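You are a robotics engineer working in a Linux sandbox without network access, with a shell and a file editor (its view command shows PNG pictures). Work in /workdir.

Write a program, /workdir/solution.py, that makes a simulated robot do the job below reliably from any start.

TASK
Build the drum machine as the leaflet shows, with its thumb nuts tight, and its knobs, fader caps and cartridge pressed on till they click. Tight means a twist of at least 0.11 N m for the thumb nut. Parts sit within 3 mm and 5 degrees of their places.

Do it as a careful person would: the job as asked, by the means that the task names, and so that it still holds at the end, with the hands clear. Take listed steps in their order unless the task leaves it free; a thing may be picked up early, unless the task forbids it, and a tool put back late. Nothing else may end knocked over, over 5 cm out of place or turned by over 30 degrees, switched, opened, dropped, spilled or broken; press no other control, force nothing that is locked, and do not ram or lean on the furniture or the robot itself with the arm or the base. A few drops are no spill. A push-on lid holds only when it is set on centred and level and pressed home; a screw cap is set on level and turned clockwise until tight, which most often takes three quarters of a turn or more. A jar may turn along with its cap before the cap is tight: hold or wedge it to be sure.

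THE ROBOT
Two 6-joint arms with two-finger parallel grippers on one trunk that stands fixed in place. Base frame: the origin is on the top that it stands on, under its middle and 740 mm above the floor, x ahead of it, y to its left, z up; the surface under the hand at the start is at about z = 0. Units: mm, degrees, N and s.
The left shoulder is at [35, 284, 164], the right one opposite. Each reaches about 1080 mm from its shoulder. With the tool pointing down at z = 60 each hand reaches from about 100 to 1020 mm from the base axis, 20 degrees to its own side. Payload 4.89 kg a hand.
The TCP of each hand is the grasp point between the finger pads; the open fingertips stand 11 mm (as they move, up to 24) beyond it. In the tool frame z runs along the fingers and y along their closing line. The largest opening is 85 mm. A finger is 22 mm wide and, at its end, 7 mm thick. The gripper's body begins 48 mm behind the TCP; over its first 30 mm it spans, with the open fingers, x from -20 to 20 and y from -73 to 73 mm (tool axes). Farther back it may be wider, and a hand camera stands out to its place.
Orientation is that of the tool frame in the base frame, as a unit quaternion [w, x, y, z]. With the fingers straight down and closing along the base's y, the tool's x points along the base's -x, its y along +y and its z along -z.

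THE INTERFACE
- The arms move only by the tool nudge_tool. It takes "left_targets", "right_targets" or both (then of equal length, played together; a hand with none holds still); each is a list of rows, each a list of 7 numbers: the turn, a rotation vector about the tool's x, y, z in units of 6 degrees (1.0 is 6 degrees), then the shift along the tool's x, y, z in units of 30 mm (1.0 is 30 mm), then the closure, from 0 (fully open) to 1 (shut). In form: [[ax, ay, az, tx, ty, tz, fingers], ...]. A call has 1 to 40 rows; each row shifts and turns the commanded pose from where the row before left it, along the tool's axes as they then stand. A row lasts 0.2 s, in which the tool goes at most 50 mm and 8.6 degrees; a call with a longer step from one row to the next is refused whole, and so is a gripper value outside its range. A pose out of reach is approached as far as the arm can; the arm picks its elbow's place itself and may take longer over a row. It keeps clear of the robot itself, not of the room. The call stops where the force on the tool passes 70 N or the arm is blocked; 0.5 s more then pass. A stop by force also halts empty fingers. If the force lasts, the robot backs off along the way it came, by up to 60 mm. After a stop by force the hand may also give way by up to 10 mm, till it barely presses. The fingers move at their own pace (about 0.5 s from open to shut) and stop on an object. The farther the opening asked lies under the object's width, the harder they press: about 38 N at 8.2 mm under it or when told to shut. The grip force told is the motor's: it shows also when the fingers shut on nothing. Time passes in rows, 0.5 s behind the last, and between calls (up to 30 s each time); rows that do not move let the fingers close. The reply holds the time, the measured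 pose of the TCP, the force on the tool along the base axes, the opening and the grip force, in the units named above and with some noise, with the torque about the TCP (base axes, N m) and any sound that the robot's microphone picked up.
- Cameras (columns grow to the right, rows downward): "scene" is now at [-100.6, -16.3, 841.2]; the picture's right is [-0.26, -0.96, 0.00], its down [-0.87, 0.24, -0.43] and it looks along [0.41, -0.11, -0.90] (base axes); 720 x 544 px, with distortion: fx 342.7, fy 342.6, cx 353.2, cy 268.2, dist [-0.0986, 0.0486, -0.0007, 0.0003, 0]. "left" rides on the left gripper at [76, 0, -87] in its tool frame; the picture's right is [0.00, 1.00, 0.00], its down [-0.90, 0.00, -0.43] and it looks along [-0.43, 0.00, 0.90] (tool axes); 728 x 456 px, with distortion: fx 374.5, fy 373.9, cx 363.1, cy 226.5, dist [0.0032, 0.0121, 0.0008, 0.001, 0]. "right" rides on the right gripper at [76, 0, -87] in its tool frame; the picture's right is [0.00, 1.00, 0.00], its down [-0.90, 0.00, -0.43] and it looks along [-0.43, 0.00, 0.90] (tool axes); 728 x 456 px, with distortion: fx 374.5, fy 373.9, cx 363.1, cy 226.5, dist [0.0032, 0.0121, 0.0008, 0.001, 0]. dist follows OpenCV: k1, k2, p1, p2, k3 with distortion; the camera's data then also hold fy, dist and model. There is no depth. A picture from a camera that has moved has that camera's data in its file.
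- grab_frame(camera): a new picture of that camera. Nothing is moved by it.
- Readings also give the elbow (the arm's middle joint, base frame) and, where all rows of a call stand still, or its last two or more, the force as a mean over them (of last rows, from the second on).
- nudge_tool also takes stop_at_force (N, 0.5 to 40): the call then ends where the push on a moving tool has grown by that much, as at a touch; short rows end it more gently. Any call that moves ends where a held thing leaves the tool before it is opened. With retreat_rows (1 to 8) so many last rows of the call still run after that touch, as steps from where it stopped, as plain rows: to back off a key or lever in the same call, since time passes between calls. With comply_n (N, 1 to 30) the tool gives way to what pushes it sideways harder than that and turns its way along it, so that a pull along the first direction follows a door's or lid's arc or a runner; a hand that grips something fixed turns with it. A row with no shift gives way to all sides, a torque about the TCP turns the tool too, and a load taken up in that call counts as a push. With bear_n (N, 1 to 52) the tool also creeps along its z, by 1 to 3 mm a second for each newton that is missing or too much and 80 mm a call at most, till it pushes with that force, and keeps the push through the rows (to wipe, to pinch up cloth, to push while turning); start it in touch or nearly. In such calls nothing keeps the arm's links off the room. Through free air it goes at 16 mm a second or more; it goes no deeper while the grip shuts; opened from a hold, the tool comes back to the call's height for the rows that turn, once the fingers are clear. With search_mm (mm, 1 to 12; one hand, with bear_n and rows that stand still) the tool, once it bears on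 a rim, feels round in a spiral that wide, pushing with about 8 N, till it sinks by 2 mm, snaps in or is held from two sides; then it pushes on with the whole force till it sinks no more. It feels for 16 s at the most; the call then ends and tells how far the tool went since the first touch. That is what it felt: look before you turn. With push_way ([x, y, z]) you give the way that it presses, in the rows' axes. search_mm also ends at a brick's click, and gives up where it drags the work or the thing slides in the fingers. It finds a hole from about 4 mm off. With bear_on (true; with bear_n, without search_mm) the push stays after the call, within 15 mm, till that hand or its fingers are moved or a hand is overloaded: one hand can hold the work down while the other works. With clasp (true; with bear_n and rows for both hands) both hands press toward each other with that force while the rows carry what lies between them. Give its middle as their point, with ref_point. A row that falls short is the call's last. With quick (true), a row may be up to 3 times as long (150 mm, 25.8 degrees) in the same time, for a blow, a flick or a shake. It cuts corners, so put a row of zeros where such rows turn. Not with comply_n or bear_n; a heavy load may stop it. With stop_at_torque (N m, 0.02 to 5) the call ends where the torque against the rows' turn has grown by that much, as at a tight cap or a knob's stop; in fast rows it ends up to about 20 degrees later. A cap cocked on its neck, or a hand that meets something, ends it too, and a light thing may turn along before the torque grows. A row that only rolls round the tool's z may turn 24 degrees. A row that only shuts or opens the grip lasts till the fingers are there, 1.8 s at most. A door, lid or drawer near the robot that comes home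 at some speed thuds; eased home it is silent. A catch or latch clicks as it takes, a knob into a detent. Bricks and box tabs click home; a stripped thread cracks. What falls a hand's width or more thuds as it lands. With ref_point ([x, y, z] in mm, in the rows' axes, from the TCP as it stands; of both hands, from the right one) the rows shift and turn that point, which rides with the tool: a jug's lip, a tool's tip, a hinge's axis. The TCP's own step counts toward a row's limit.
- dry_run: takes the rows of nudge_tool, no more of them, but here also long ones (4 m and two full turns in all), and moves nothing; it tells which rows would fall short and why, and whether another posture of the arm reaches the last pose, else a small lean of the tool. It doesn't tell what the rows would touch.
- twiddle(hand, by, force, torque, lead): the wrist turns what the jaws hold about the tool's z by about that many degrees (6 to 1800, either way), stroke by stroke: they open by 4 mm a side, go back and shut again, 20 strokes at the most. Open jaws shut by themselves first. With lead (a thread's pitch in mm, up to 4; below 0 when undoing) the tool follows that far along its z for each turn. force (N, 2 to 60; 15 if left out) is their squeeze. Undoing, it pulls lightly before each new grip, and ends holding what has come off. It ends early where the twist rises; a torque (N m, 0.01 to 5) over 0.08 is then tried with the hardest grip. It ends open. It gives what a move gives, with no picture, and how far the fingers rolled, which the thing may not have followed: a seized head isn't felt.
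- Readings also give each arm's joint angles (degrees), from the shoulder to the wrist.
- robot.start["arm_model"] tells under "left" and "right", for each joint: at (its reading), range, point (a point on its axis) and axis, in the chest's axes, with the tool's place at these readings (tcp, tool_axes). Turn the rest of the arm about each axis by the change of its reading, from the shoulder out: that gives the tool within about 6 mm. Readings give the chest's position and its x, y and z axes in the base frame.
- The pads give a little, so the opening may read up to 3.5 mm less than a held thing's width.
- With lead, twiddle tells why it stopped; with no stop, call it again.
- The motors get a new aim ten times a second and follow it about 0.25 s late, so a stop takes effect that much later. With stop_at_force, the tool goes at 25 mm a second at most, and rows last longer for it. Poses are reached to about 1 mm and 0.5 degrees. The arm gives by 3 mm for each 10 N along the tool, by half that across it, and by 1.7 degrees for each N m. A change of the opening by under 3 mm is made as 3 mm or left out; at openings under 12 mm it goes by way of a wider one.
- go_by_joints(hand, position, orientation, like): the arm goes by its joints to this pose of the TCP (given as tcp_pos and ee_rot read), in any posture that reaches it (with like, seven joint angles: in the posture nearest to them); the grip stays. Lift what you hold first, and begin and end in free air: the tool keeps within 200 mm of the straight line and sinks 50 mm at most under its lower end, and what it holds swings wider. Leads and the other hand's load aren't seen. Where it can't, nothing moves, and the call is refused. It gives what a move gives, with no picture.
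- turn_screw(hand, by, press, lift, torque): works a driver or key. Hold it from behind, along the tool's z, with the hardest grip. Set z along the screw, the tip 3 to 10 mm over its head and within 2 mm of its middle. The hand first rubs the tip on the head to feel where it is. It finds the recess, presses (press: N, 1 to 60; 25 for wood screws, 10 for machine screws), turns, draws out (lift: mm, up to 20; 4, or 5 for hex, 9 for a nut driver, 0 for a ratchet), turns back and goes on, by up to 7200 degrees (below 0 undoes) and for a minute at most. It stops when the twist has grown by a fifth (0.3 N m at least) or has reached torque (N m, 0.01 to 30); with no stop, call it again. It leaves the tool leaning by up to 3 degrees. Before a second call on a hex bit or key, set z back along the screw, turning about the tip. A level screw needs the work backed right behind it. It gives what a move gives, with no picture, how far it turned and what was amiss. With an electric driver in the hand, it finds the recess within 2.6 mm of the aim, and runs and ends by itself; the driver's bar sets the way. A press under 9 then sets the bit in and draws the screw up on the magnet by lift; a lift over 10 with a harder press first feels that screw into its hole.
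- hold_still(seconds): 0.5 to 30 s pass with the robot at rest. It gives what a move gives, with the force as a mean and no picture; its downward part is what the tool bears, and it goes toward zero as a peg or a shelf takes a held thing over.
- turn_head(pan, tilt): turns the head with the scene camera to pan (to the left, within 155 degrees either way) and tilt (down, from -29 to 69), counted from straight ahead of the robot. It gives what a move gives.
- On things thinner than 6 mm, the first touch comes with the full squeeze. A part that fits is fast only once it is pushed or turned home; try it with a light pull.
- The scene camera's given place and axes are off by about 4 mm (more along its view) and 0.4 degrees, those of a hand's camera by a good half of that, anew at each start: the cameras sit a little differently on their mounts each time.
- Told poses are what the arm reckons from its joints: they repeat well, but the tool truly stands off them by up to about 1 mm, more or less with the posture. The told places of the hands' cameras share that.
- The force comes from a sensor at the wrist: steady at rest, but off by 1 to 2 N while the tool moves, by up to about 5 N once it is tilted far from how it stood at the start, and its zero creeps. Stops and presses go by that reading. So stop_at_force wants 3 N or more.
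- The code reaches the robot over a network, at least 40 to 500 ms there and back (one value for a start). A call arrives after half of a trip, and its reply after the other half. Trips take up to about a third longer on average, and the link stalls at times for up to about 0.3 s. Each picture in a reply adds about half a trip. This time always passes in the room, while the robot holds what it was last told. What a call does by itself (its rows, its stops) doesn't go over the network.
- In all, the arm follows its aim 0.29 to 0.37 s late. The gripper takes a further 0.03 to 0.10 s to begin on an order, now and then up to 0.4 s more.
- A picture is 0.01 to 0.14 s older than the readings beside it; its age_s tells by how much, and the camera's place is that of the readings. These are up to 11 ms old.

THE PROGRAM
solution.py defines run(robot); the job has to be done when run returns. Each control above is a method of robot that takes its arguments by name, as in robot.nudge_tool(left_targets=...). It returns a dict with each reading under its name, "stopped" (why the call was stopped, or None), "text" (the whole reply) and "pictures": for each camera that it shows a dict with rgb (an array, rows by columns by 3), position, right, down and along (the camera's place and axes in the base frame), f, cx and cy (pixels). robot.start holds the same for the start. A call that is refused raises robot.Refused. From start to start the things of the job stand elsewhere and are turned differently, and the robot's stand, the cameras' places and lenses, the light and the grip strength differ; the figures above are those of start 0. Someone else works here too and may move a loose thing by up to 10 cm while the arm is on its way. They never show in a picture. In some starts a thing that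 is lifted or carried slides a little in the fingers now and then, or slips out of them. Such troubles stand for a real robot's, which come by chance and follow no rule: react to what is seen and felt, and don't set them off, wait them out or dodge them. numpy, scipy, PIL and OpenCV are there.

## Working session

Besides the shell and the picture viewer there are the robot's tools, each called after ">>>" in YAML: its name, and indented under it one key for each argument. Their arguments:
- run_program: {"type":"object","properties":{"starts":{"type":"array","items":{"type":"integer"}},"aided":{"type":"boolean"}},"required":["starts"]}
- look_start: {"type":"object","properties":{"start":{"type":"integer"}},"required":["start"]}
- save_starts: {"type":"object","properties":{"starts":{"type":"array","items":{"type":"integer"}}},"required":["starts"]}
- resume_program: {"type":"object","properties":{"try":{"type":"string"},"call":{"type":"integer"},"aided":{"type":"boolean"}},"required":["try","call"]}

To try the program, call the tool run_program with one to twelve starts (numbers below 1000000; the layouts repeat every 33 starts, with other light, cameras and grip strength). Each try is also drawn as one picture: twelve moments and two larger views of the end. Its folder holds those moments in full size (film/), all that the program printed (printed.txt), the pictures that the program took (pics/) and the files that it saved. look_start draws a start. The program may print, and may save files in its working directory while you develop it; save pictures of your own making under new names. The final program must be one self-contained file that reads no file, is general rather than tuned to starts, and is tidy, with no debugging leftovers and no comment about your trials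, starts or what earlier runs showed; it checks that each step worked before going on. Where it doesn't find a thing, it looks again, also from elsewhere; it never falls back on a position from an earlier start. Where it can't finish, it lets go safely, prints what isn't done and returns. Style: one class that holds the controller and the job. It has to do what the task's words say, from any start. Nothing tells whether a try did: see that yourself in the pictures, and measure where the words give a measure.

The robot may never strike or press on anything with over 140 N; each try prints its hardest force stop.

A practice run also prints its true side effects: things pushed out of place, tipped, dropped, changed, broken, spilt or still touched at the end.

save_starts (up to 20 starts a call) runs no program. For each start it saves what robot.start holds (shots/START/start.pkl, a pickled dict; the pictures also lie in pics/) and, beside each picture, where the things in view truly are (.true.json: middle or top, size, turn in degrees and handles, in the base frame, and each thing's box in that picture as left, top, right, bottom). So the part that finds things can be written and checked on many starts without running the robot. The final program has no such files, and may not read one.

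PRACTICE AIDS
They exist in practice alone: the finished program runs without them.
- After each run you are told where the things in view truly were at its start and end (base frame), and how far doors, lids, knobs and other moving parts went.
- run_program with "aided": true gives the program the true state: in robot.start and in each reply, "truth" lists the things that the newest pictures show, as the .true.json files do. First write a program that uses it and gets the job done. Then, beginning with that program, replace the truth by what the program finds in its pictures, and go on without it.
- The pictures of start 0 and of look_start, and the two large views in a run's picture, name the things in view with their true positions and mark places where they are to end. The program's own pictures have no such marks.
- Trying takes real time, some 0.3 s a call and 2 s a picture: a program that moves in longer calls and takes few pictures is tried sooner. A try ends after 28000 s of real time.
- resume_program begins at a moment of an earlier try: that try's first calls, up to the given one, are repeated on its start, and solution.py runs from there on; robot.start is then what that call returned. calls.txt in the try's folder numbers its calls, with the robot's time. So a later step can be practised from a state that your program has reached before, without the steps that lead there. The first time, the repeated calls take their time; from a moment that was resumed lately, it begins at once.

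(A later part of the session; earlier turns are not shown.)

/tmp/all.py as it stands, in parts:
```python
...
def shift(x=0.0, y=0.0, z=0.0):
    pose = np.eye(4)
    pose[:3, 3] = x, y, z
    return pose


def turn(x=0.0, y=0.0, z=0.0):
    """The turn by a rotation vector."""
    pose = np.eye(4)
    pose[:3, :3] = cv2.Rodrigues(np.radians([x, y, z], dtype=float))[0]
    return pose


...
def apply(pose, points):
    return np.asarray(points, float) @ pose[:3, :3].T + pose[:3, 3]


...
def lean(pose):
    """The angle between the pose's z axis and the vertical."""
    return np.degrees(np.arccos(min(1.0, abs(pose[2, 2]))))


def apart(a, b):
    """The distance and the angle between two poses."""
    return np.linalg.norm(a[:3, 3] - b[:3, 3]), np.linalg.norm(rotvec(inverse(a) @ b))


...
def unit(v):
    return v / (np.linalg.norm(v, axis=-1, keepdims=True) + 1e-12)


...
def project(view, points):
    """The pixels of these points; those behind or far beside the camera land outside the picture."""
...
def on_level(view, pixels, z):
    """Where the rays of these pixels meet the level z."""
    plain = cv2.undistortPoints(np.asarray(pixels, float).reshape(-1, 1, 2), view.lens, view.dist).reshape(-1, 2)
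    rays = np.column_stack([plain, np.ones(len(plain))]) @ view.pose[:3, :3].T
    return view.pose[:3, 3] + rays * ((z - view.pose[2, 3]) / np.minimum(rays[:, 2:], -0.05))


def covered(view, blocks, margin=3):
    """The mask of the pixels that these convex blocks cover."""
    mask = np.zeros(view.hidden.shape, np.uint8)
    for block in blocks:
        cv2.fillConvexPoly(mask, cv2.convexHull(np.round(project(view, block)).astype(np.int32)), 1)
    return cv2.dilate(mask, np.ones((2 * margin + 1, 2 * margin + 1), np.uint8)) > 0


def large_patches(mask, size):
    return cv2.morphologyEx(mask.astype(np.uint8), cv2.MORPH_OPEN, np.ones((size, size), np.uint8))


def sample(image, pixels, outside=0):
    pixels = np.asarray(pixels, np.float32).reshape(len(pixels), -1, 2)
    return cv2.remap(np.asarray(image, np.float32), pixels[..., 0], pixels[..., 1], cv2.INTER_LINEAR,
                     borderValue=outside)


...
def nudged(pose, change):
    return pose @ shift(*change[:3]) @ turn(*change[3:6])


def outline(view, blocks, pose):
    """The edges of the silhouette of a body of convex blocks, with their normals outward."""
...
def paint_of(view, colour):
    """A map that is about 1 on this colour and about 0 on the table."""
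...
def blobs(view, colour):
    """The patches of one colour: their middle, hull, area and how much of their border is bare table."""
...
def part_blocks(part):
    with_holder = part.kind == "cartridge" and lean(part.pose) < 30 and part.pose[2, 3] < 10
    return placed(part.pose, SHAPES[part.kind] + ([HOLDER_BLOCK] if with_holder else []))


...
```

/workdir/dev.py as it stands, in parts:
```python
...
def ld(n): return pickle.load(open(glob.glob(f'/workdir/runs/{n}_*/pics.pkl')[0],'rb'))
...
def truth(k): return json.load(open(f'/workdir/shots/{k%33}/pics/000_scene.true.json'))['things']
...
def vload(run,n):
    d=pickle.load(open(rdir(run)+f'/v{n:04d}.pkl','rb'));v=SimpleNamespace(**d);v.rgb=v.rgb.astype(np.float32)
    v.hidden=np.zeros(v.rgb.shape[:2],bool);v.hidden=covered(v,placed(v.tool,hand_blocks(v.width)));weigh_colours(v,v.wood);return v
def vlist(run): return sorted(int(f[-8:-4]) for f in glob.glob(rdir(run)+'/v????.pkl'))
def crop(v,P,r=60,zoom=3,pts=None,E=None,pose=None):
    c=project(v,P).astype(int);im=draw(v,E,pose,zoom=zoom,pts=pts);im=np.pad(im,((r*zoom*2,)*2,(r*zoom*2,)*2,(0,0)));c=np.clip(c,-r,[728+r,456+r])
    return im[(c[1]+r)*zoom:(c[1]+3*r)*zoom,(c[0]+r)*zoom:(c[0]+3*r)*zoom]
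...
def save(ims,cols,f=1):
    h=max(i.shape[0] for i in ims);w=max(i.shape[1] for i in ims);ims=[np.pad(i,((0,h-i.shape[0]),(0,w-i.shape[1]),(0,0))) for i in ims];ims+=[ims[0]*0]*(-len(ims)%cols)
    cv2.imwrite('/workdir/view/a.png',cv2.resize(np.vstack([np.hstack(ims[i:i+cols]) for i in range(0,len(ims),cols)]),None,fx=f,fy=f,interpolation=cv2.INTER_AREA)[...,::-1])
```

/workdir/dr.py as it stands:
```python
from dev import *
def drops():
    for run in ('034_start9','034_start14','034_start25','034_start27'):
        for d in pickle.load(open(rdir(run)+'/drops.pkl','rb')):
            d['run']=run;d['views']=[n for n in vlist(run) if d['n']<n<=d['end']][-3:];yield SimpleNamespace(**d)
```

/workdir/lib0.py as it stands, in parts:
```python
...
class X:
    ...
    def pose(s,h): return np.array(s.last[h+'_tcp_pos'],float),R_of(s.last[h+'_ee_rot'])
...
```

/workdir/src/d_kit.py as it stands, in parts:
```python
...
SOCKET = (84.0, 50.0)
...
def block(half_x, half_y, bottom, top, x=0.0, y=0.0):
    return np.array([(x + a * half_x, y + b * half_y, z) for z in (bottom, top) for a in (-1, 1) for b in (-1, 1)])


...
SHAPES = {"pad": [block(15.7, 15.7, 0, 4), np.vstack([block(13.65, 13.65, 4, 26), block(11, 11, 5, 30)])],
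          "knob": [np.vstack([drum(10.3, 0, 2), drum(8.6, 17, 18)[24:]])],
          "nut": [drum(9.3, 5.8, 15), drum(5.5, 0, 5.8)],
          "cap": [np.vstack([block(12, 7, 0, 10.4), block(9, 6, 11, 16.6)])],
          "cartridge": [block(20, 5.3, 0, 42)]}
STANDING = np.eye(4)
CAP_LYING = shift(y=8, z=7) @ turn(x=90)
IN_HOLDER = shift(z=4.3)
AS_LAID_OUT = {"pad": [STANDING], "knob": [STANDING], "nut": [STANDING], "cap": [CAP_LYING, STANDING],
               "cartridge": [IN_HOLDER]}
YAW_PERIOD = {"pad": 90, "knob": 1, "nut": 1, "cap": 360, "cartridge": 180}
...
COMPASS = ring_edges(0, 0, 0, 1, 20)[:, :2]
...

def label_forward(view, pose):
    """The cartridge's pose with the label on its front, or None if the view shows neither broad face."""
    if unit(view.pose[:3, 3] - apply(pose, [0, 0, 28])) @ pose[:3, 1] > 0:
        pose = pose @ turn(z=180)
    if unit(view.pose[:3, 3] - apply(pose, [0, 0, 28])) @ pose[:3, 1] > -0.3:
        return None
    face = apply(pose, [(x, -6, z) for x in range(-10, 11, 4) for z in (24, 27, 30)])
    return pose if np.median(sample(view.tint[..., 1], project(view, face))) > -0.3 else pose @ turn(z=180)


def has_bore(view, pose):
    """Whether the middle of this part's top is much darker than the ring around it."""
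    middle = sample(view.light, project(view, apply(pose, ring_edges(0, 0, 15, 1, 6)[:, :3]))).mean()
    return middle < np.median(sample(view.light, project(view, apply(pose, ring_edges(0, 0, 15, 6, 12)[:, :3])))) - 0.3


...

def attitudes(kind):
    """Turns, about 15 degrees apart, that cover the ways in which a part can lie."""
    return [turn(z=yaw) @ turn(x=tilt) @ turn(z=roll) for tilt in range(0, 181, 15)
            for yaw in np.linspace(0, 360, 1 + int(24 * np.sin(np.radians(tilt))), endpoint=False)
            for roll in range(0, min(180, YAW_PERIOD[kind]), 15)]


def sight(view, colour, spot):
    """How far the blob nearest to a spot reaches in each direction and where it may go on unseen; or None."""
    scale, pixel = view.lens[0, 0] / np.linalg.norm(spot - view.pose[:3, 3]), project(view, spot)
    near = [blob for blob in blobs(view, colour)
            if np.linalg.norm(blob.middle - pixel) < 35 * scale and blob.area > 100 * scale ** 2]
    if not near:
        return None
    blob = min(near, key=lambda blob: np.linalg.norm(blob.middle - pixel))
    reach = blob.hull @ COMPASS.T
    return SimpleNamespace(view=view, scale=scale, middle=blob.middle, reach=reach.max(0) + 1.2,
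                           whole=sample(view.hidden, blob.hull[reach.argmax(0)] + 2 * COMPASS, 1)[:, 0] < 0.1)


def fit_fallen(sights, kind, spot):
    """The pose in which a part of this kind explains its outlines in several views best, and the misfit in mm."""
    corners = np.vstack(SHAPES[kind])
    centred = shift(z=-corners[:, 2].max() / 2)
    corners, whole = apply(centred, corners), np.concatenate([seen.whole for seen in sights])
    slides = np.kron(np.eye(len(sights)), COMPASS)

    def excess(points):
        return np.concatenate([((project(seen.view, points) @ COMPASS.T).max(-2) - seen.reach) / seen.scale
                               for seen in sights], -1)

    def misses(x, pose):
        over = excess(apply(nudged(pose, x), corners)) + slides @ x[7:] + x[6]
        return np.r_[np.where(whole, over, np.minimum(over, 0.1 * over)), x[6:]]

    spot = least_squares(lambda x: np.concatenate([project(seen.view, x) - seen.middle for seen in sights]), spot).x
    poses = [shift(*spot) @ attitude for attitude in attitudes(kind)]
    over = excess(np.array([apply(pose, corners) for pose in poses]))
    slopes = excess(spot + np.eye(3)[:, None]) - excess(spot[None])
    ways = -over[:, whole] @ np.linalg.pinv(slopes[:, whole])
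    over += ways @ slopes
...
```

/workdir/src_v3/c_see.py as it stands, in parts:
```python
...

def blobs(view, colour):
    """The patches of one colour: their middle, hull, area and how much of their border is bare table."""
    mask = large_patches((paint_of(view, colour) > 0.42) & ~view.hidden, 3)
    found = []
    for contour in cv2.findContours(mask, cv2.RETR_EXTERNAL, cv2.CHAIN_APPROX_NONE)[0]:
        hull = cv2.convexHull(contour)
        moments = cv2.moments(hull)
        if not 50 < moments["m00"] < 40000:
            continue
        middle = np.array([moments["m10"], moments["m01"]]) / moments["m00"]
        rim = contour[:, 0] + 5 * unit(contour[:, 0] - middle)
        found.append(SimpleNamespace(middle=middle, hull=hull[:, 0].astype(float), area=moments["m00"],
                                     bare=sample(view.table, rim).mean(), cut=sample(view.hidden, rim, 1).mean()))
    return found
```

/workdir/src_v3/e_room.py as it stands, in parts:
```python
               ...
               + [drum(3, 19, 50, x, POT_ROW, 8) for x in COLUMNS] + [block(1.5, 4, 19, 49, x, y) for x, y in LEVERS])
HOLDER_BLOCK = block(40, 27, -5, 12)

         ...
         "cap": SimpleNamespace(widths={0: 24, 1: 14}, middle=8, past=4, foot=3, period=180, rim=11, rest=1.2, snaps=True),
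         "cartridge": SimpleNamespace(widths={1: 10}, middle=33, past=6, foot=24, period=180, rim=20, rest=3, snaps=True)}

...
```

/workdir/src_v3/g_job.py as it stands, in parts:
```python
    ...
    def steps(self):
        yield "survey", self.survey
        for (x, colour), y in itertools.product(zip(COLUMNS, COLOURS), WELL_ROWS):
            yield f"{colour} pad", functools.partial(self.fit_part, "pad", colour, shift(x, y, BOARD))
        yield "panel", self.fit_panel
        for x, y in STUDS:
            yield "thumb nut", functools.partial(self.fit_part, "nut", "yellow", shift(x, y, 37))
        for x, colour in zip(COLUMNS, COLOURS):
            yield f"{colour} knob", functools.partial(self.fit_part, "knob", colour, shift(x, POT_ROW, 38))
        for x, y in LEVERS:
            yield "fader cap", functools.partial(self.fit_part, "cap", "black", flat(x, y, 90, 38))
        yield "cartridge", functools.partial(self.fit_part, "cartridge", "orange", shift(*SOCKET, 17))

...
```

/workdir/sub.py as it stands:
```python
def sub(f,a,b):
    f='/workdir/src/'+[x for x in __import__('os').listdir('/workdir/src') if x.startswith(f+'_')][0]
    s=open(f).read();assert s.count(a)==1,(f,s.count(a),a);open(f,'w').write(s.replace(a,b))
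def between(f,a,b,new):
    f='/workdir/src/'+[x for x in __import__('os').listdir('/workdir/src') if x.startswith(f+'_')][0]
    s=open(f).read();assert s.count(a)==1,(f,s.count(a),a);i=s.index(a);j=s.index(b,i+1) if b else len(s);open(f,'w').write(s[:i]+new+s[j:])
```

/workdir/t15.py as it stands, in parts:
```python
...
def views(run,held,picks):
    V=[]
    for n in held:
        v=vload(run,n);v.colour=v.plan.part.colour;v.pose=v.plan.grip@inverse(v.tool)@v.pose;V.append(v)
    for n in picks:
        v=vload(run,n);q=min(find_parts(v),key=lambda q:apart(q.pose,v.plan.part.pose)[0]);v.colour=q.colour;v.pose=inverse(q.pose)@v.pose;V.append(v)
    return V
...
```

View /workdir/view/a.png

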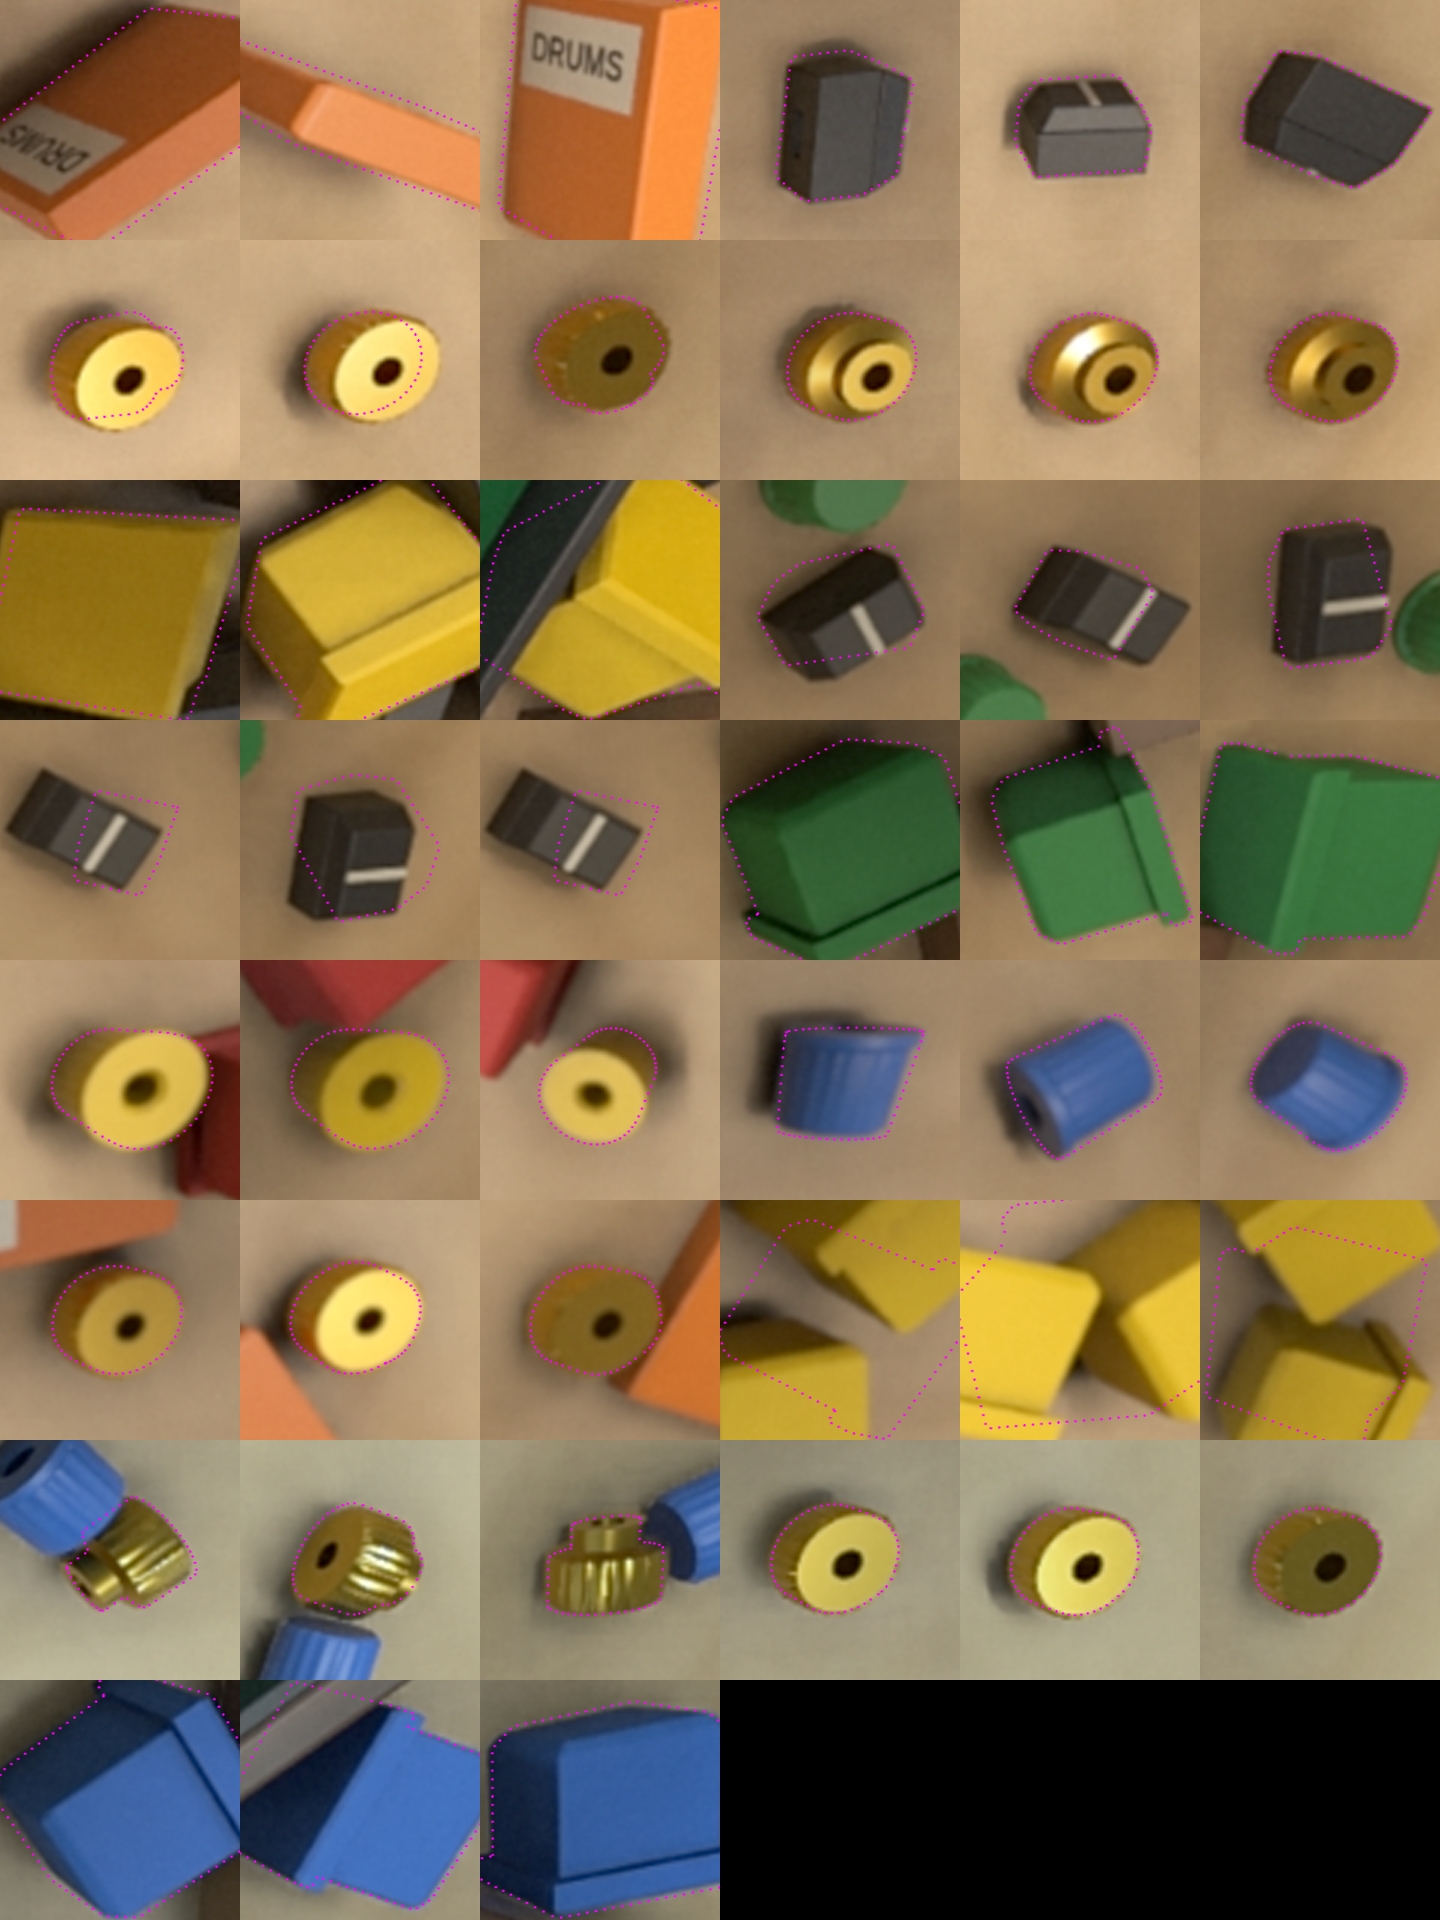

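```bash
cd /workdir && cat > s1.py <<'E'
from dr import *
v=vload('034_start9',220)
for d in drops():
    if d.run=='034_start9' and d.views[0]==220:
        c=project(v,d.t['centre']).astype(int);print(v.rgb[c[1]-12:c[1]+13:4,c[0]-12:c[0]+13:4].astype(int)[3]);print(paint_of(v,'yellow')[c[1]-18:c[1]+19:3,c[0]-18:c[0]+19:3],v.light[c[1],c[0]-12:c[0]+13:4],v.tint[c[1],c[0]-12:c[0]+13:4])
    if d.kind=='cartridge':
        V=[vload(d.run,n) for n in d.views];b=max(blobs(V[0],'orange'),key=lambda b:b.area*(b.bare>.4));spot=on_level(V[0],b.middle,10)[0]
        S=[s for w in V for s in [sight(w,'orange',spot)] if s]
        if len(S)<2: continue
        out=[]
        for L in (40,42,44,46,48,50):
            SHAPES['cartridge']=[block(20,5.3,0,L)];pose,err=fit_fallen(S,'cartridge',spot);out.append((L,round(float(err),2),round(float(apply(pose,SHAPES['cartridge'][0])[:,2].min()),1),round(float(lean(pose)))))
        print(d.run,len(S),out)
E
python3 s1.py; grep -h 'cartridge' runs/033_start2[25]/log.txt | head; python3 -c "
from dev import *
print([t for t in truth(3) if 'cartridge' in t['name']])"
```

```text
034_start9 3 [(40, 0.97, -0.3, 87), (42, 0.68, -0.4, 87), (44, 0.48, -0.4, 89), (46, 0.41, -0.5, 89), (48, 0.51, -0.8, 90), (50, 0.74, -1.5, 89)]
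[[121  69   7]
 [208 173  74]
 [255 229 100]
 [255 223  92]
 [213 176  75]
 [ 34   7   0]
 [136  99  21]]
[[0.   0.01 0.04 0.06 0.11 0.09 0.05 0.05 0.01 0.   0.   0.   0.  ]
 [0.01 0.06 0.11 0.31 0.3  0.54 0.71 0.81 1.11 1.02 0.77 0.42 0.05]
 [0.06 0.1  0.4  0.53 0.93 1.1  1.2  1.12 0.73 0.68 0.74 0.75 0.68]
 [0.05 0.31 0.83 1.13 1.2  1.2  0.57 0.52 0.67 0.75 0.83 0.89 0.87]
 [0.23 0.81 1.09 1.2  1.2  0.42 0.46 0.56 0.65 0.73 0.79 0.85 0.91]
 [0.43 1.2  1.2  1.2  0.46 0.52 0.47 0.54 0.54 0.59 0.69 0.82 0.88]
 [0.67 1.2  1.2  1.2  0.8  0.57 0.45 0.42 1.04 0.7  0.98 0.76 0.87]
 [0.51 0.97 1.2  0.46 0.73 0.6  0.43 0.73 0.   0.   1.1  0.73 0.87]
 [0.49 1.2  1.2  0.45 0.75 0.55 0.43 0.77 0.   0.81 0.58 0.77 0.85]
 [0.23 0.88 1.2  0.35 0.75 0.62 0.45 0.41 0.44 0.51 0.69 0.77 0.81]
 [0.   0.39 1.17 0.59 0.7  0.6  0.45 0.51 0.58 0.67 0.7  0.76 0.52]
 [0.   0.   0.27 1.18 0.5  0.55 0.47 0.53 0.59 0.65 0.63 0.43 0.09]
 [0.   0.   0.   0.02 0.51 0.46 0.4  0.46 0.47 0.4  0.31 0.   0.  ]] [-0.39  0.09  0.33  0.32  0.1  -1.17 -0.24] [[ 0.29 -1.46]
 [-0.05 -0.5 ]
 [-0.13 -0.45]
 [-0.1  -0.5 ]
 [-0.05 -0.49]
 [ 0.41 -0.93]
 [ 0.06 -0.8 ]]
034_start14 3 [(40, 0.88, -4.0, 84), (42, 0.65, -2.8, 88), (44, 0.49, -2.7, 88), (46, 0.44, -2.0, 89), (48, 0.56, -2.0, 88), (50, 0.75, -1.8, 89)]
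034_start25 2 [(40, 1.56, 0.8, 87), (42, 1.51, 1.2, 89), (44, 1.51, 1.2, 89), (46, 1.55, 0.4, 89), (48, 1.65, 0.1, 88), (50, 1.78, 0.0, 88)]
034_start27 3 [(40, 0.48, 4.8, 90), (42, 0.37, 3.1, 1), (44, 0.35, 1.5, 1), (46, 0.4, -0.0, 1), (48, 0.5, -1.7, 1), (50, 0.63, -3.3, 2)]
 survey [ 317.9 -216.7   -2.3   -0.    -0.1  -89.8] [ 337.5 -584.2   -1.3    0.     0.   -41.3] {'pad': 7, 'nut': 4, 'knob': 4, 'cap': 2, 'cartridge': 1}
== 20 cartridge #524 t=1643 cpu=33
 take #524 orange cartridge left [ 455.1 -255.6    4.3    0.     0.   -77.2] cost 0  tool [ -0.   -0.  102.8]
  held #532 cartridge [ 0.7  0.3 -2.8] [-0.1  1.   0. ] 0.59 32 []
  insert #540 cartridge True [-0.8  3.1 -3.2] snap case [ 316.  -216.8    0.5  -89.1]
  fast #545 cartridge True 0.1 snap
 survey [ 306.4 -219.4    3.4    0.     0.   -85.4] [ 328.1 -620.3    4.2   -0.     0.    23. ] {'pad': 8, 'nut': 4, 'knob': 4, 'cap': 2, 'cartridge': 1}
== 20 cartridge #486 t=1541 cpu=33
 take #486 orange cartridge right [ 497.9 -245.4    4.3    0.     0.   -89. ] cost 0  tool [-0. -0. 91.]
  held #494 cartridge [ 0.6 -0.  -2.8] [ 0.   0.8 -0. ] 0.31 17 []
[]
```

```bash
cd /workdir && grep -n -A14 'take #[0-9]* blue pad' runs/033_start24/log.txt | cut -c1-190 | head -40; grep -B4 -A3 '#241 ' runs/033_start13/log.txt | cut -c1-260; cat > s1.py <<'E'
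from dev import *
for run in ('033_start22','033_start13','033_start25','033_start26','033_start27','033_start28','032_start14','032_start15'):
    for n in vlist(run):
        v=vload(run,n)
        if len(v.fitted)==7 and v.held:
            g=[p for p in v.fitted if p.colour=='green'][0]
            P=project(v,apply(v.case@g.pose,[(x,y,30) for x in(-8,0,8) for y in(-8,0,8)]))
            B=project(v,apply(v.case,[(x,y,14) for x in range(-110,110,8) for y in(20,25,30,70)]))
            B=B[sample(v.hidden,B,1)[:,0]<.1]
            print(run,n,'pad',np.median(sample(v.tint,P)[:,0],0),np.median(sample(v.light,P)).round(2),'board',np.median(sample(v.tint,B)[:,0],0),np.percentile(sample(v.light,B),[10,50,90]))
            break
E
python3 s1.py
```

```text
222: take #175 blue pad right [217.1 136.    0.    0.    0.   68.7] cost 1  tool [ -0.   -0.  158.7]
223-   .176 nudge r  [216.6, 135.8, 139.3] F [-0.2, -0.3, -0.2] w 40.0  
224-   .177 look r
225-   .178 nudge r  [217.0, 136.0, 114.8] F [-0.2, -0.3, 0.4] w 40.0  
226-   .179 nudge r {'stop_at_force': 6.0} [216.8, 135.3, 42.0] F [-0.2, 0.0, 0.3] w 40.0  
227-   .180 nudge r  [217.2, 136.4, 41.9] F [0.0, -0.3, 1.5] w 26.8  
228-   .181 nudge r  [216.9, 135.6, 139.3] F [-0.1, -0.2, -0.5] w 26.8  
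229-   .182 nudge r  [308.0, -166.5, 139.8] F [-0.3, 0.3, -0.3] w 26.8  
230-   .183 look r
231-  held #183 pad [ 0.2 -0.   0. ] [ 0.   0.2 -0. ] 0.86 62 [(array([0.1, 0.1, 0.2]), 0)]
232-   .184 nudge r  [308.0, -166.2, 119.9] F [0.0, 0.0, -0.3] w 26.8  
233-  !#185 nudge r {'stop_at_force': 6.01} [308.3, -166.3, 99.0] F [-0.1, 0.2, 0.5] w 0.0 stopped in row 5 (right hand): the held thing left the tool; the commanded pose is now the measured
234-   .186 nudge r {'stop_at_force': 6.01} [307.3, -165.8, 72.9] F [0.0, -0.3, 0.3] w 0.0  
235-   .187 nudge r  [308.3, -166.1, 73.2] F [-0.4, 0.0, 0.3] w 0.0  
236-   .188 nudge r  [308.3, -166.1, 73.2] F [-0.3, 0.1, 0.5] w 0.0  
--
243: take #192 blue pad right [482.8 281.6   0.    0.    0.   71.9] cost 1  tool [  0.   -0.  161.9]
244-   .193 nudge r  [482.1, 282.1, 137.5] F [-0.1, -0.2, -0.3] w 40.0  
245-   .194 nudge r  [482.2, 282.0, 137.7] F [-0.1, -0.4, 0.0] w 40.0  
246-   .195 look r
247-   .196 nudge r  [482.4, 281.8, 113.5] F [-0.1, -0.4, 0.7] w 40.0  
248-   .197 nudge r {'stop_at_force': 6.0} [482.9, 281.8, 40.2] F [0.0, -0.2, 0.0] w 40.0  
249-   .198 nudge r  [482.9, 281.8, 40.6] F [0.3, 0.2, 1.0] w 26.8  
250-   .199 nudge r  [482.8, 281.7, 137.9] F [0.1, -0.2, -0.3] w 26.8  
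251-   .200 nudge r  [482.8, 281.8, 137.8] F [-0.1, -0.3, -0.9] w 26.8  
252-   .201 nudge r  [307.7, -164.3, 139.1] F [-0.1, 0.2, -0.3] w 26.8  
253-   .202 look r
254-  held #202 pad [ 0.1 -0.1  0.1] [ 0.  0. -0.] 0.62 45 [(array([ 0.5, -0.4,  0.1]), 0)]
255-   .203 nudge r  [307.8, -165.5, 120.1] F [0.1, 0.2, 0.0] w 26.8  
256-   .204 nudge r {'stop_at_force': 6.01} [308.2, -165.0, 84.0] F [-0.4, 0.1, 1.8] w 26.8 stopped in row 10 (right hand):  change 
257-   .205 nudge r {'stop_at_force': 6.01} [308.3, -164.9, 84.0] F [0.0, -0.4, 2.1] w 26.8 stopped in row 3 (right hand):  changed 
--
281: take #223 blue pad right [304. 100.   0.   0.   0.   0.] cost 1  tool [ 0. -0. 90.]
282-   .224 nudge r  [303.3, 99.8, 140.2] F [0.0, -0.2, -0.3] w 40.0  
283-   .225 look r
284-   .226 nudge r  [303.2, 99.0, 114.8] F [-0.1, -0.5, 0.2] w 40.0  
285-   .227 nudge r {'stop_at_force': 6.0} [303.2, 99.2, 41.9] F [0.1, -0.4, 0.2] w 40.0  
286-   .228 nudge r  [303.2, 99.2, 42.1] F [-0.2, -0.2, 1.2] w 27.2  
287-   .229 nudge r  [302.8, 99.1, 139.6] F [-0.2, 0.0, -0.7] w 27.2  
288-   .230 nudge r  [307.0, -166.2, 140.1] F [-0.1, 0.2, -0.3] w 26.8  
   .237 nudge r  [322.0, -401.1, 84.5] F [0.3, 0.0, -2.9] w 10.6  
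   .238 nudge r  [322.0, -401.1, 84.5] F [0.5, 0.0, -3.3] w 10.6  
   .239 nudge r  [322.0, -401.1, 84.5] F [0.7, -0.3, -3.0] w 10.6  
   .240 nudge r  [322.0, -401.1, 84.5] F [0.3, -0.3, -2.9] w 10.6  
  !#241 nudge r {'stop_at_force': 6.15} [323.1, -402.3, 61.5] F [0.5, 0.9, -1.8] w 10.6 stopped in row 7 (right hand): the force on the tool passed its limit at 70 N (the readings are from after the stop); the commande 
   .242 look r
  panel in hand #242 (array([132. ,  21.8,  26.9,   3.6,   0.4,  88.9]), array([ 0.9,  0.6, 33.8,  0. , -0. ,  0.2])) [([306.0, -269.0, 52.0], -92.0, 0)]
   .243 nudge r  [323.1, -402.4, 61.8] F [0.2, -0.3, 1.1] w 19.5  
033_start22 226 pad [-1.09 -0.32] -0.36 board [-0.69 -0.09] [-0.99 -0.73 -0.45]
033_start13 183 pad [-1.07 -0.31] -0.58 board [-1.03 -0.24] [-1.26 -1.15 -0.95]
033_start25 165 pad [-0.99 -0.3 ] -0.71 board [-0.69 -0.11] [-1.3  -1.06 -0.91]
033_start26 186 pad [-1.07 -0.29] -0.77 board [-0.83 -0.14] [-1.36 -1.26 -1.03]
033_start27 170 pad [-1.1  -0.34] -0.75 board [-0.72 -0.19] [-1.66 -1.17 -0.69]
033_start28 186 pad [-1.   -0.31] -0.49 board [-0.87 -0.22] [-1.02 -0.85 -0.7 ]
032_start14 180 pad [-1.09 -0.31] -0.67 board [-0.91 -0.17] [-1.36 -1.25 -1.05]
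032_start15 172 pad [-1.04 -0.32] -0.49 board [-0.73 -0.11] [-1.13 -1.   -0.89]
```

```bash
cd /workdir && cat > s1.py <<'E'
from sub import *
# cartridge at its true length
sub('d','"cartridge": [block(20, 5.3, 0, 42)]}','"cartridge": [block(20, 5.3, 0, 46.3)]}')
sub('d','IN_HOLDER = shift(z=4.3)','IN_HOLDER = np.eye(4)')
sub('d','"cartridge": [IN_HOLDER]}','"cartridge": [IN_HOLDER, STANDING]}')
between('d','def label_forward','def has_bore','''def shows_label(view, pose):
    """Whether the cartridge at this pose has its label on the front; None if that face is turned from the camera."""
    if unit(view.pose[:3, 3] - apply(pose, [0, 0, 32])) @ pose[:3, 1] > -0.3:
        return None
    face = apply(pose, [(x, -6, z) for x in range(-10, 11, 4) for z in (28.3, 31.3, 34.3)])
    return bool(np.median(sample(view.tint[..., 1], project(view, face))) > -0.3)


def label_forward(view, pose):
    """The cartridge's pose with the label on its front, or None if the view shows neither broad face."""
    for front in (pose, pose @ turn(z=180)):
        shown = shows_label(view, front)
        if shown is not None:
            return front if shown else front @ turn(z=180)
    return None


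''')
sub('e','HOLDER_BLOCK = block(40, 27, -5, 12)','HOLDER_BLOCK = block(40, 27, 0, 16)')
sub('e','middle=33, past=6, foot=24, period=180, rim=20,','middle=37, past=6, foot=28, period=180, rim=24,')
sub('g','shift(*SOCKET, 17))','shift(*SOCKET, 12.7))')
sub('c','''def blobs(view, colour):
    """The patches of one colour: their middle, hull, area and how much of their border is bare table."""
    mask = large_patches((paint_of(view, colour) > 0.42) & ~view.hidden, 3)
''','''def blobs(view, colour, bridge=1):
    """The patches of one colour, joined over thin gaps: their middle, hull, area and how bare their border is."""
    mask = large_patches((paint_of(view, colour) > 0.42) & ~view.hidden, 3)
    mask = cv2.morphologyEx(mask, cv2.MORPH_CLOSE, np.ones((bridge, bridge), np.uint8))
''')
between('d','def attitudes',None,'''def attitudes(kind):
    """Turns, about 15 degrees apart, that cover the ways in which a part can lie."""
    return [turn(z=yaw) @ turn(x=tilt) @ turn(z=roll) for tilt in range(0, 181, 15)
            for yaw in np.linspace(0, 360, 1 + int(24 * np.sin(np.radians(tilt))), endpoint=False)
            for roll in range(0, min(180, YAW_PERIOD[kind]), 15)]


def length_of(kind):
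    return np.vstack(SHAPES[kind])[:, 2].max()


def scale_at(view, spot):
    return view.lens[0, 0] / np.linalg.norm(spot - view.pose[:3, 3])


def is_about_as_large(blob, kind, scale):
    return 0.3 < blob.area / (length_of(kind) * np.ptp(SHAPES[kind][0][:, 0]) * scale ** 2) < 2.6


def sight(view, kind, colour, spot):
    """How far the blob at a spot reaches in each direction, and where it ends in plain sight; or None."""
    scale, pixel = scale_at(view, spot), project(view, spot)
    near = [blob for blob in blobs(view, colour, 7)
            if np.linalg.norm(blob.middle - pixel) < 30 * scale and is_about_as_large(blob, kind, scale)]
    if not near:
        return None
    blob = min(near, key=lambda blob: np.linalg.norm(blob.middle - pixel))
    reach = blob.hull @ COMPASS.T
    return SimpleNamespace(view=view, scale=scale, middle=blob.middle, reach=reach.max(0) + 1.2,
                           whole=sample(view.hidden, blob.hull[reach.argmax(0)] + 2 * COMPASS, 1)[:, 0] < 0.1)


def fit_fallen(sights, kind, spot, floor):
    """The pose in which a part on this floor explains its outlines in several views best, and the misfit in mm."""
    centred = shift(z=-length_of(kind) / 2)
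    corners, whole = apply(centred, np.vstack(SHAPES[kind])), np.concatenate([seen.whole for seen in sights])
    slides = np.kron(np.eye(len(sights)), COMPASS)

    def excess(points):
        return np.concatenate([((project(seen.view, points) @ COMPASS.T).max(-2) - seen.reach) / seen.scale
                               for seen in sights], -1)

    def misses(x, pose):
        points = apply(nudged(pose, x), corners)
        over = excess(points) + slides @ x[7:] + x[6]
        return np.r_[np.where(whole, over, np.minimum(over, 0.1 * over)), x[6:], points[:, 2].min() - floor]

    spot = least_squares(lambda x: np.concatenate([project(seen.view, x) - seen.middle for seen in sights]), spot).x
    poses = [shift(*spot) @ attitude for attitude in attitudes(kind)]
    over = excess(np.array([apply(pose, corners) for pose in poses]))
    slopes, weights = excess(spot + np.eye(3)[:, None]) - excess(spot[None]), np.where(whole, 1, 0.2)
    ways = -(weights * over) @ np.linalg.pinv(weights * slopes)
    over += ways @ slopes
    guesses = []
    for index in np.argsort(np.maximum(-over, weights * over).sum(1))[:150]:
        if all(poses[index][:3, 2] @ guess[:3, 2] < 0.85 for guess in guesses):
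            guesses.append(shift(*ways[index]) @ poses[index])
    fits = [(least_squares(misses, np.zeros(7 + 2 * len(sights)), loss="soft_l1", f_scale=0.3, args=(guess,),
                           x_scale=[1, 1, 1, 5, 5, 5] + [1] * (1 + 2 * len(sights)), max_nfev=20), guess)
            for guess in guesses[:8]]
    fit, guess = min(fits, key=lambda pair: pair[0].cost)
    fit_fallen.all = sorted((round(f.cost, 1), round(np.degrees(np.arccos(nudged(g, f.x)[2, 2])))) for f, g in fits)
    fit_fallen.x = fit.x
    return nudged(guess, fit.x) @ centred, np.abs(fit.fun).mean()


def with_label_in_place(views, pose, expected):
    """Of the four poses that give the cartridge this outline, the one that agrees with its label, or else as expected."""
    flips = [pose @ shift(z=length_of("cartridge") * over) @ turn(y=180 * over, z=0) @ turn(z=yaw)
             for over in (0, 1) for yaw in (0, 180)]
    return max(flips, key=lambda flip: sum({True: 1, False: -1, None: 0}[shows_label(view, flip)] for view in views)
               + 0.1 * flip[:3, 2] @ expected[:3, 2])
''')
E
python3 s1.py && sed -i 's/turn(y=180 \* over, z=0)/turn(y=180 * over)/' src/d_kit.py && cat > t13.py <<'E'
from dr import *
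tot=[];ims=[]
for d in drops():
    V=[vload(d.run,n) for n in d.views]
    if len(V)<2: print(d.run,d.kind,'few');continue
    spot=np.array(d.t['centre'] if d.t else [*d.drop[:2,3],8],float)
    for v in V:
        v.hidden=v.hidden|covered(v,[b for p in v.loose if p.colour==d.colour and apart(p.pose,shift(*spot))[0]>16 for b in part_blocks(p)],2)
    if not d.t:
        c=[on_level(V[0],b.middle,8)[0] for b in blobs(V[0],d.colour,7) if b.bare>.3 and is_about_as_large(b,d.kind,scale_at(V[0],on_level(V[0],b.middle,8)[0]))]
        if c: spot=min(c,key=lambda q:np.linalg.norm(q-spot))
    S=[s for v in V for s in [sight(v,d.kind,d.colour,spot)] if s]
    if len(S)<2: print(d.run,d.kind,d.colour,'unseen',len(V));continue
    t0=time.time();pose,err=fit_fallen(S,d.kind,spot,0)
    if d.kind=='cartridge': pose=with_label_in_place(V,pose,np.eye(4))
    C=apply(pose,np.vstack(SHAPES[d.kind]));c=apply(pose,[0,0,np.vstack(SHAPES[d.kind])[:,2].max()/2])
    tilt=np.degrees(np.arccos(pose[2,2]));bad=d.t and abs(tilt-d.t['tilt'])>12
    if bad or err>.4 or not d.t or d.kind=='nut': print('BAD' if bad else '   ',d.run[9:],d.views[0],d.colour,d.kind,len(S),'tilt %.0f'%tilt,d.t and d.t['tilt'],'low %.1f err %.2f'%(C[:,2].min(),err),[(float(a),int(b)) for a,b in fit_fallen.all[:3]])
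    if bad or d.kind in('cap','cartridge'): ims+=[crop(s.view,c,60,2,pts=project(s.view,apply(pose,np.vstack([outline(s.view,SHAPES[d.kind],pose)[:,:3],[(x,-6,33) for x in range(-9,9) if d.kind=='cartridge']+[(0,0,0)]])))) for s in (S*2)[:3]]
if ims: save(ims,9,.75)
E
python3 t13.py
```

```text
    9 66 yellow nut 3 tilt 2 0 low -0.3 err 0.24 [(2.2, 1), (2.2, 2), (2.3, 7)]
    9 85 yellow nut 3 tilt 12 0 low -0.9 err 0.33 [(3.9, 12), (4.1, 2), (4.9, 172)]
    9 106 black cap 3 tilt 90 None low -0.2 err 0.26 [(2.6, 90), (2.6, 90), (5.9, 6)]
    9 125 orange cartridge 3 tilt 90 None low -0.4 err 0.42 [(5.1, 90), (5.1, 90), (5.1, 90)]
    9 161 green knob 3 tilt 1 None low 0.1 err 0.23 [(2.1, 1), (9.8, 177), (17.4, 94)]
    9 180 blue knob 3 tilt 89 None low 0.1 err 0.37 [(4.4, 89), (4.4, 89), (10.6, 88)]
    9 200 black cap 3 tilt 88 None low -1.3 err 0.47 [(6.3, 88), (6.3, 88), (7.8, 6)]
    9 220 yellow nut 3 tilt 6 0 low -0.6 err 0.25 [(2.4, 6), (3.7, 173), (3.7, 173)]
    9 237 yellow nut 3 tilt 177 180 low 0.5 err 0.23 [(2.1, 177), (3.2, 1), (3.2, 2)]
    9 290 yellow pad 2 tilt 128 135 low -0.1 err 1.56 [(18.6, 128), (20.8, 78), (21.0, 65)]
    14 39 yellow nut 3 tilt 2 0 low -0.1 err 0.31 [(3.3, 2), (3.3, 6), (3.4, 5)]
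    14 66 yellow nut 3 tilt 176 180 low 0.1 err 0.20 [(1.7, 176), (1.7, 177), (3.2, 1)]
    14 84 yellow nut 3 tilt 175 180 low 0.1 err 0.27 [(2.8, 175), (2.9, 174), (4.2, 3)]
    14 103 green knob 3 tilt 1 None low -0.3 err 0.19 [(1.6, 1), (8.8, 179), (17.2, 91)]
    14 120 black cap 3 tilt 1 None low -0.2 err 0.28 [(3.0, 1), (7.0, 177), (7.0, 177)]
    14 139 black cap 3 tilt 2 None low -0.4 err 0.28 [(2.9, 2), (2.9, 2), (7.1, 173)]
    14 157 orange cartridge 3 tilt 90 None low -0.7 err 0.35 [(4.1, 90), (4.1, 90), (4.1, 90)]
    14 195 blue knob 2 tilt 89 None low 0.1 err 0.24 [(1.5, 89), (4.5, 84), (4.5, 84)]
    14 234 green pad 3 tilt 95 95 low 0.7 err 0.52 [(7.2, 95), (16.1, 3), (17.1, 85)]
    14 251 blue pad 3 tilt 178 None low -0.9 err 1.61 [(29.1, 178), (36.9, 11), (37.5, 87)]
    14 270 red pad 3 tilt 97 None low 0.0 err 0.85 [(13.9, 97), (22.1, 176), (23.2, 178)]
    14 289 yellow pad 3 tilt 1 None low 0.5 err 0.29 [(2.9, 1), (12.0, 92), (16.8, 176)]
    25 55 yellow nut 3 tilt 0 0 low -0.3 err 0.26 [(2.6, 0), (2.6, 0), (2.8, 5)]
    25 82 yellow nut 3 tilt 87 90 low 1.1 err 0.38 [(4.6, 87), (6.6, 157), (6.6, 157)]
    25 101 black cap 3 tilt 76 None low -1.9 err 0.43 [(5.4, 76), (5.4, 76), (10.5, 11)]
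    25 118 black cap 3 tilt 78 None low -1.3 err 0.46 [(5.9, 78), (6.0, 78), (6.2, 77)]
    25 138 orange cartridge 2 tilt 92 None low 0.1 err 1.42 [(17.2, 88), (17.2, 92), (18.2, 92)]
    25 155 yellow knob 3 tilt 177 180 low 1.5 err 0.48 [(6.2, 177), (11.0, 12), (13.3, 86)]
    25 175 yellow nut 3 tilt 87 90 low 0.5 err 0.37 [(4.4, 87), (4.4, 87), (7.0, 20)]
    25 193 blue knob 3 tilt 86 None low 0.4 err 0.46 [(5.5, 86), (13.2, 173), (14.8, 92)]
    25 213 yellow nut 3 tilt 4 0 low 0.1 err 0.40 [(4.8, 4), (4.9, 5), (4.9, 5)]
    25 230 green knob 3 tilt 46 None low 2.8 err 0.74 [(11.1, 46), (11.4, 131), (13.2, 51)]
034_start25 pad yellow unseen 3
    27 36 yellow nut 3 tilt 89 90 low 0.2 err 0.32 [(3.6, 89), (6.1, 19), (6.9, 6)]
    27 63 yellow nut 3 tilt 56 48 low -0.1 err 0.31 [(3.4, 56), (3.4, 56), (7.5, 31)]
    27 80 black cap 2 tilt 98 None low -0.4 err 0.44 [(3.8, 98), (3.8, 98), (4.9, 18)]
    27 99 orange cartridge 2 tilt 1 None low -0.1 err 0.39 [(3.2, 1), (3.2, 179), (7.7, 88)]
    27 153 blue knob 3 tilt 90 None low 0.4 err 0.33 [(3.7, 90), (11.2, 86), (14.7, 136)]
    27 172 yellow nut 3 tilt 87 90 low 1.4 err 0.52 [(6.9, 87), (7.8, 157), (8.2, 36)]
034_start27 cap black unseen 3
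    27 210 yellow nut 3 tilt 2 0 low -0.2 err 0.23 [(2.1, 2), (2.2, 1), (3.5, 175)]
    27 282 blue pad 3 tilt 92 95 low 0.8 err 0.87 [(14.3, 92), (23.6, 2), (25.4, 88)]
```

View /workdir/view/a.png

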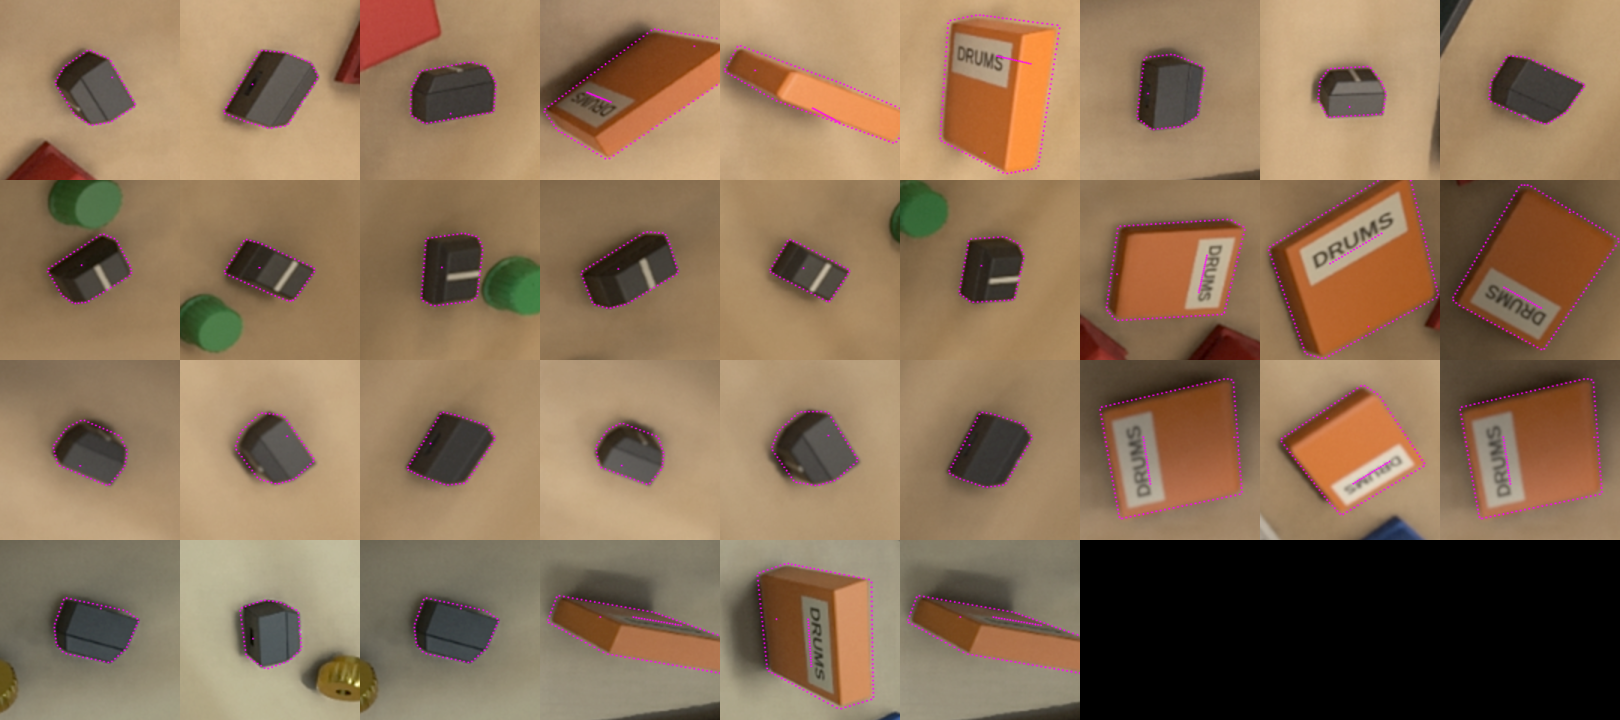

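```bash
cd /workdir && cat > s1.py <<'E'
from dr import *
for d in drops():
    if d.kind=='cartridge' and d.run=='034_start9':
        V=[vload(d.run,n) for n in d.views];b=max(blobs(V[0],'orange'),key=lambda b:b.area*(b.bare>.4));spot=on_level(V[0],b.middle,10)[0]
        S=[s for w in V for s in [sight(w,'cartridge','orange',spot)] if s]
        pose,err=fit_fallen(S,'cartridge',spot,0)
        for over in(0,1):
            for yaw in(0,180):
                f=pose@shift(z=46.3*over)@turn(y=180*over)@turn(z=yaw)
                print(over,yaw,[shows_label(v,f) for v in V],[round(unit(v.pose[:3,3]-apply(f,[0,0,32]))@f[:3,1],2) for v in V])
                for v in V:
                    if shows_label(v,f) is not None: print('   ',np.median(sample(v.tint[...,1],project(v,apply(f,[[(x,-5.3,z) for x in range(-10,11,4)] for z in range(2,46,3)]))),1))
E
python3 s1.py
```

```text
0 0 [None, None, True] [np.float64(0.45), np.float64(-0.05), np.float64(-0.53)]
    [-0.45 -0.59 -0.61 -0.61 -0.59 -0.57 -0.57 -0.58 -0.56  0.06  0.13  0.13  0.1   0.12 -0.56]
0 180 [True, None, None] [np.float64(-0.45), np.float64(0.05), np.float64(0.53)]
    [-0.24 -0.53 -0.57 -0.59 -0.59 -0.58 -0.62 -0.63 -0.66 -0.03  0.06  0.04  0.03  0.05 -0.66]
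1 0 [None, None, False] [np.float64(0.45), np.float64(-0.05), np.float64(-0.52)]
    [-0.61  0.11  0.12  0.12  0.13  0.1  -0.55 -0.59 -0.56 -0.58 -0.59 -0.61 -0.61 -0.59 -0.49]
1 180 [False, None, None] [np.float64(-0.45), np.float64(0.05), np.float64(0.52)]
    [-0.71  0.05  0.05  0.05  0.06  0.02 -0.65 -0.62 -0.61 -0.59 -0.59 -0.58 -0.58 -0.53 -0.34]
```

```bash
cd /workdir && ls view | head -30; python3 - <<'E'
from dev import *
P=ld('004');print([(i,e[0] if isinstance(e[0],str) else e[0][0],e[1]) for i,e in enumerate(P)])
E
ls runs | head -30
```

```text
a.png
b.png
c.png
sc0.png
sc1.png
sc2.png
sc3.png
[(0, 'leaf', 'right'), (1, 'leaf', 'right'), (2, 'leaf', 'right'), (3, 'leaf', 'right'), (4, 'leaf', 'right'), (5, 'leaf', 'right'), (6, 'leaf', 'right'), (7, 'leaf', 'right'), (8, 'leaf', 'right'), (9, 'leaf', 'right'), (10, 'case', 'right'), (11, 'case', 'right'), (12, 'case', 'right'), (13, 'case', 'right'), (14, 'case', 'right'), (15, 'case', 'right'), (16, 'case', 'right'), (17, 'cart', 'right'), (18, 'panel', 'right'), (19, 'panel', 'right'), (20, 'parts', 'left'), (21, 'parts', 'left'), (22, 'parts', 'left'), (23, '', 'scene')]
002_start1
004_start3
005_start3
006_start3
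007_start3
008_start3
009_start3
010_start3
011_start0
011_start12
012_start10
012_start19
012_start24
012_start27
012_start31
012_start5
013_start3
014_start3
015_start3
016_start3
017_start3
018_start3
019_start3
020_start3
021_start3
022_start3
023_start3
024_start0
024_start1
024_start12
```

```bash
cd /workdir && python3 - <<'E'
from dev import *
P=ld('004');ims=[np.asarray(e[2]['pictures'][e[1]]['rgb']) for e in P[:10]]
save([ims[i] for i in (0,2,4,6,8,9)],2,1)
E
```

```text
(no output)
```

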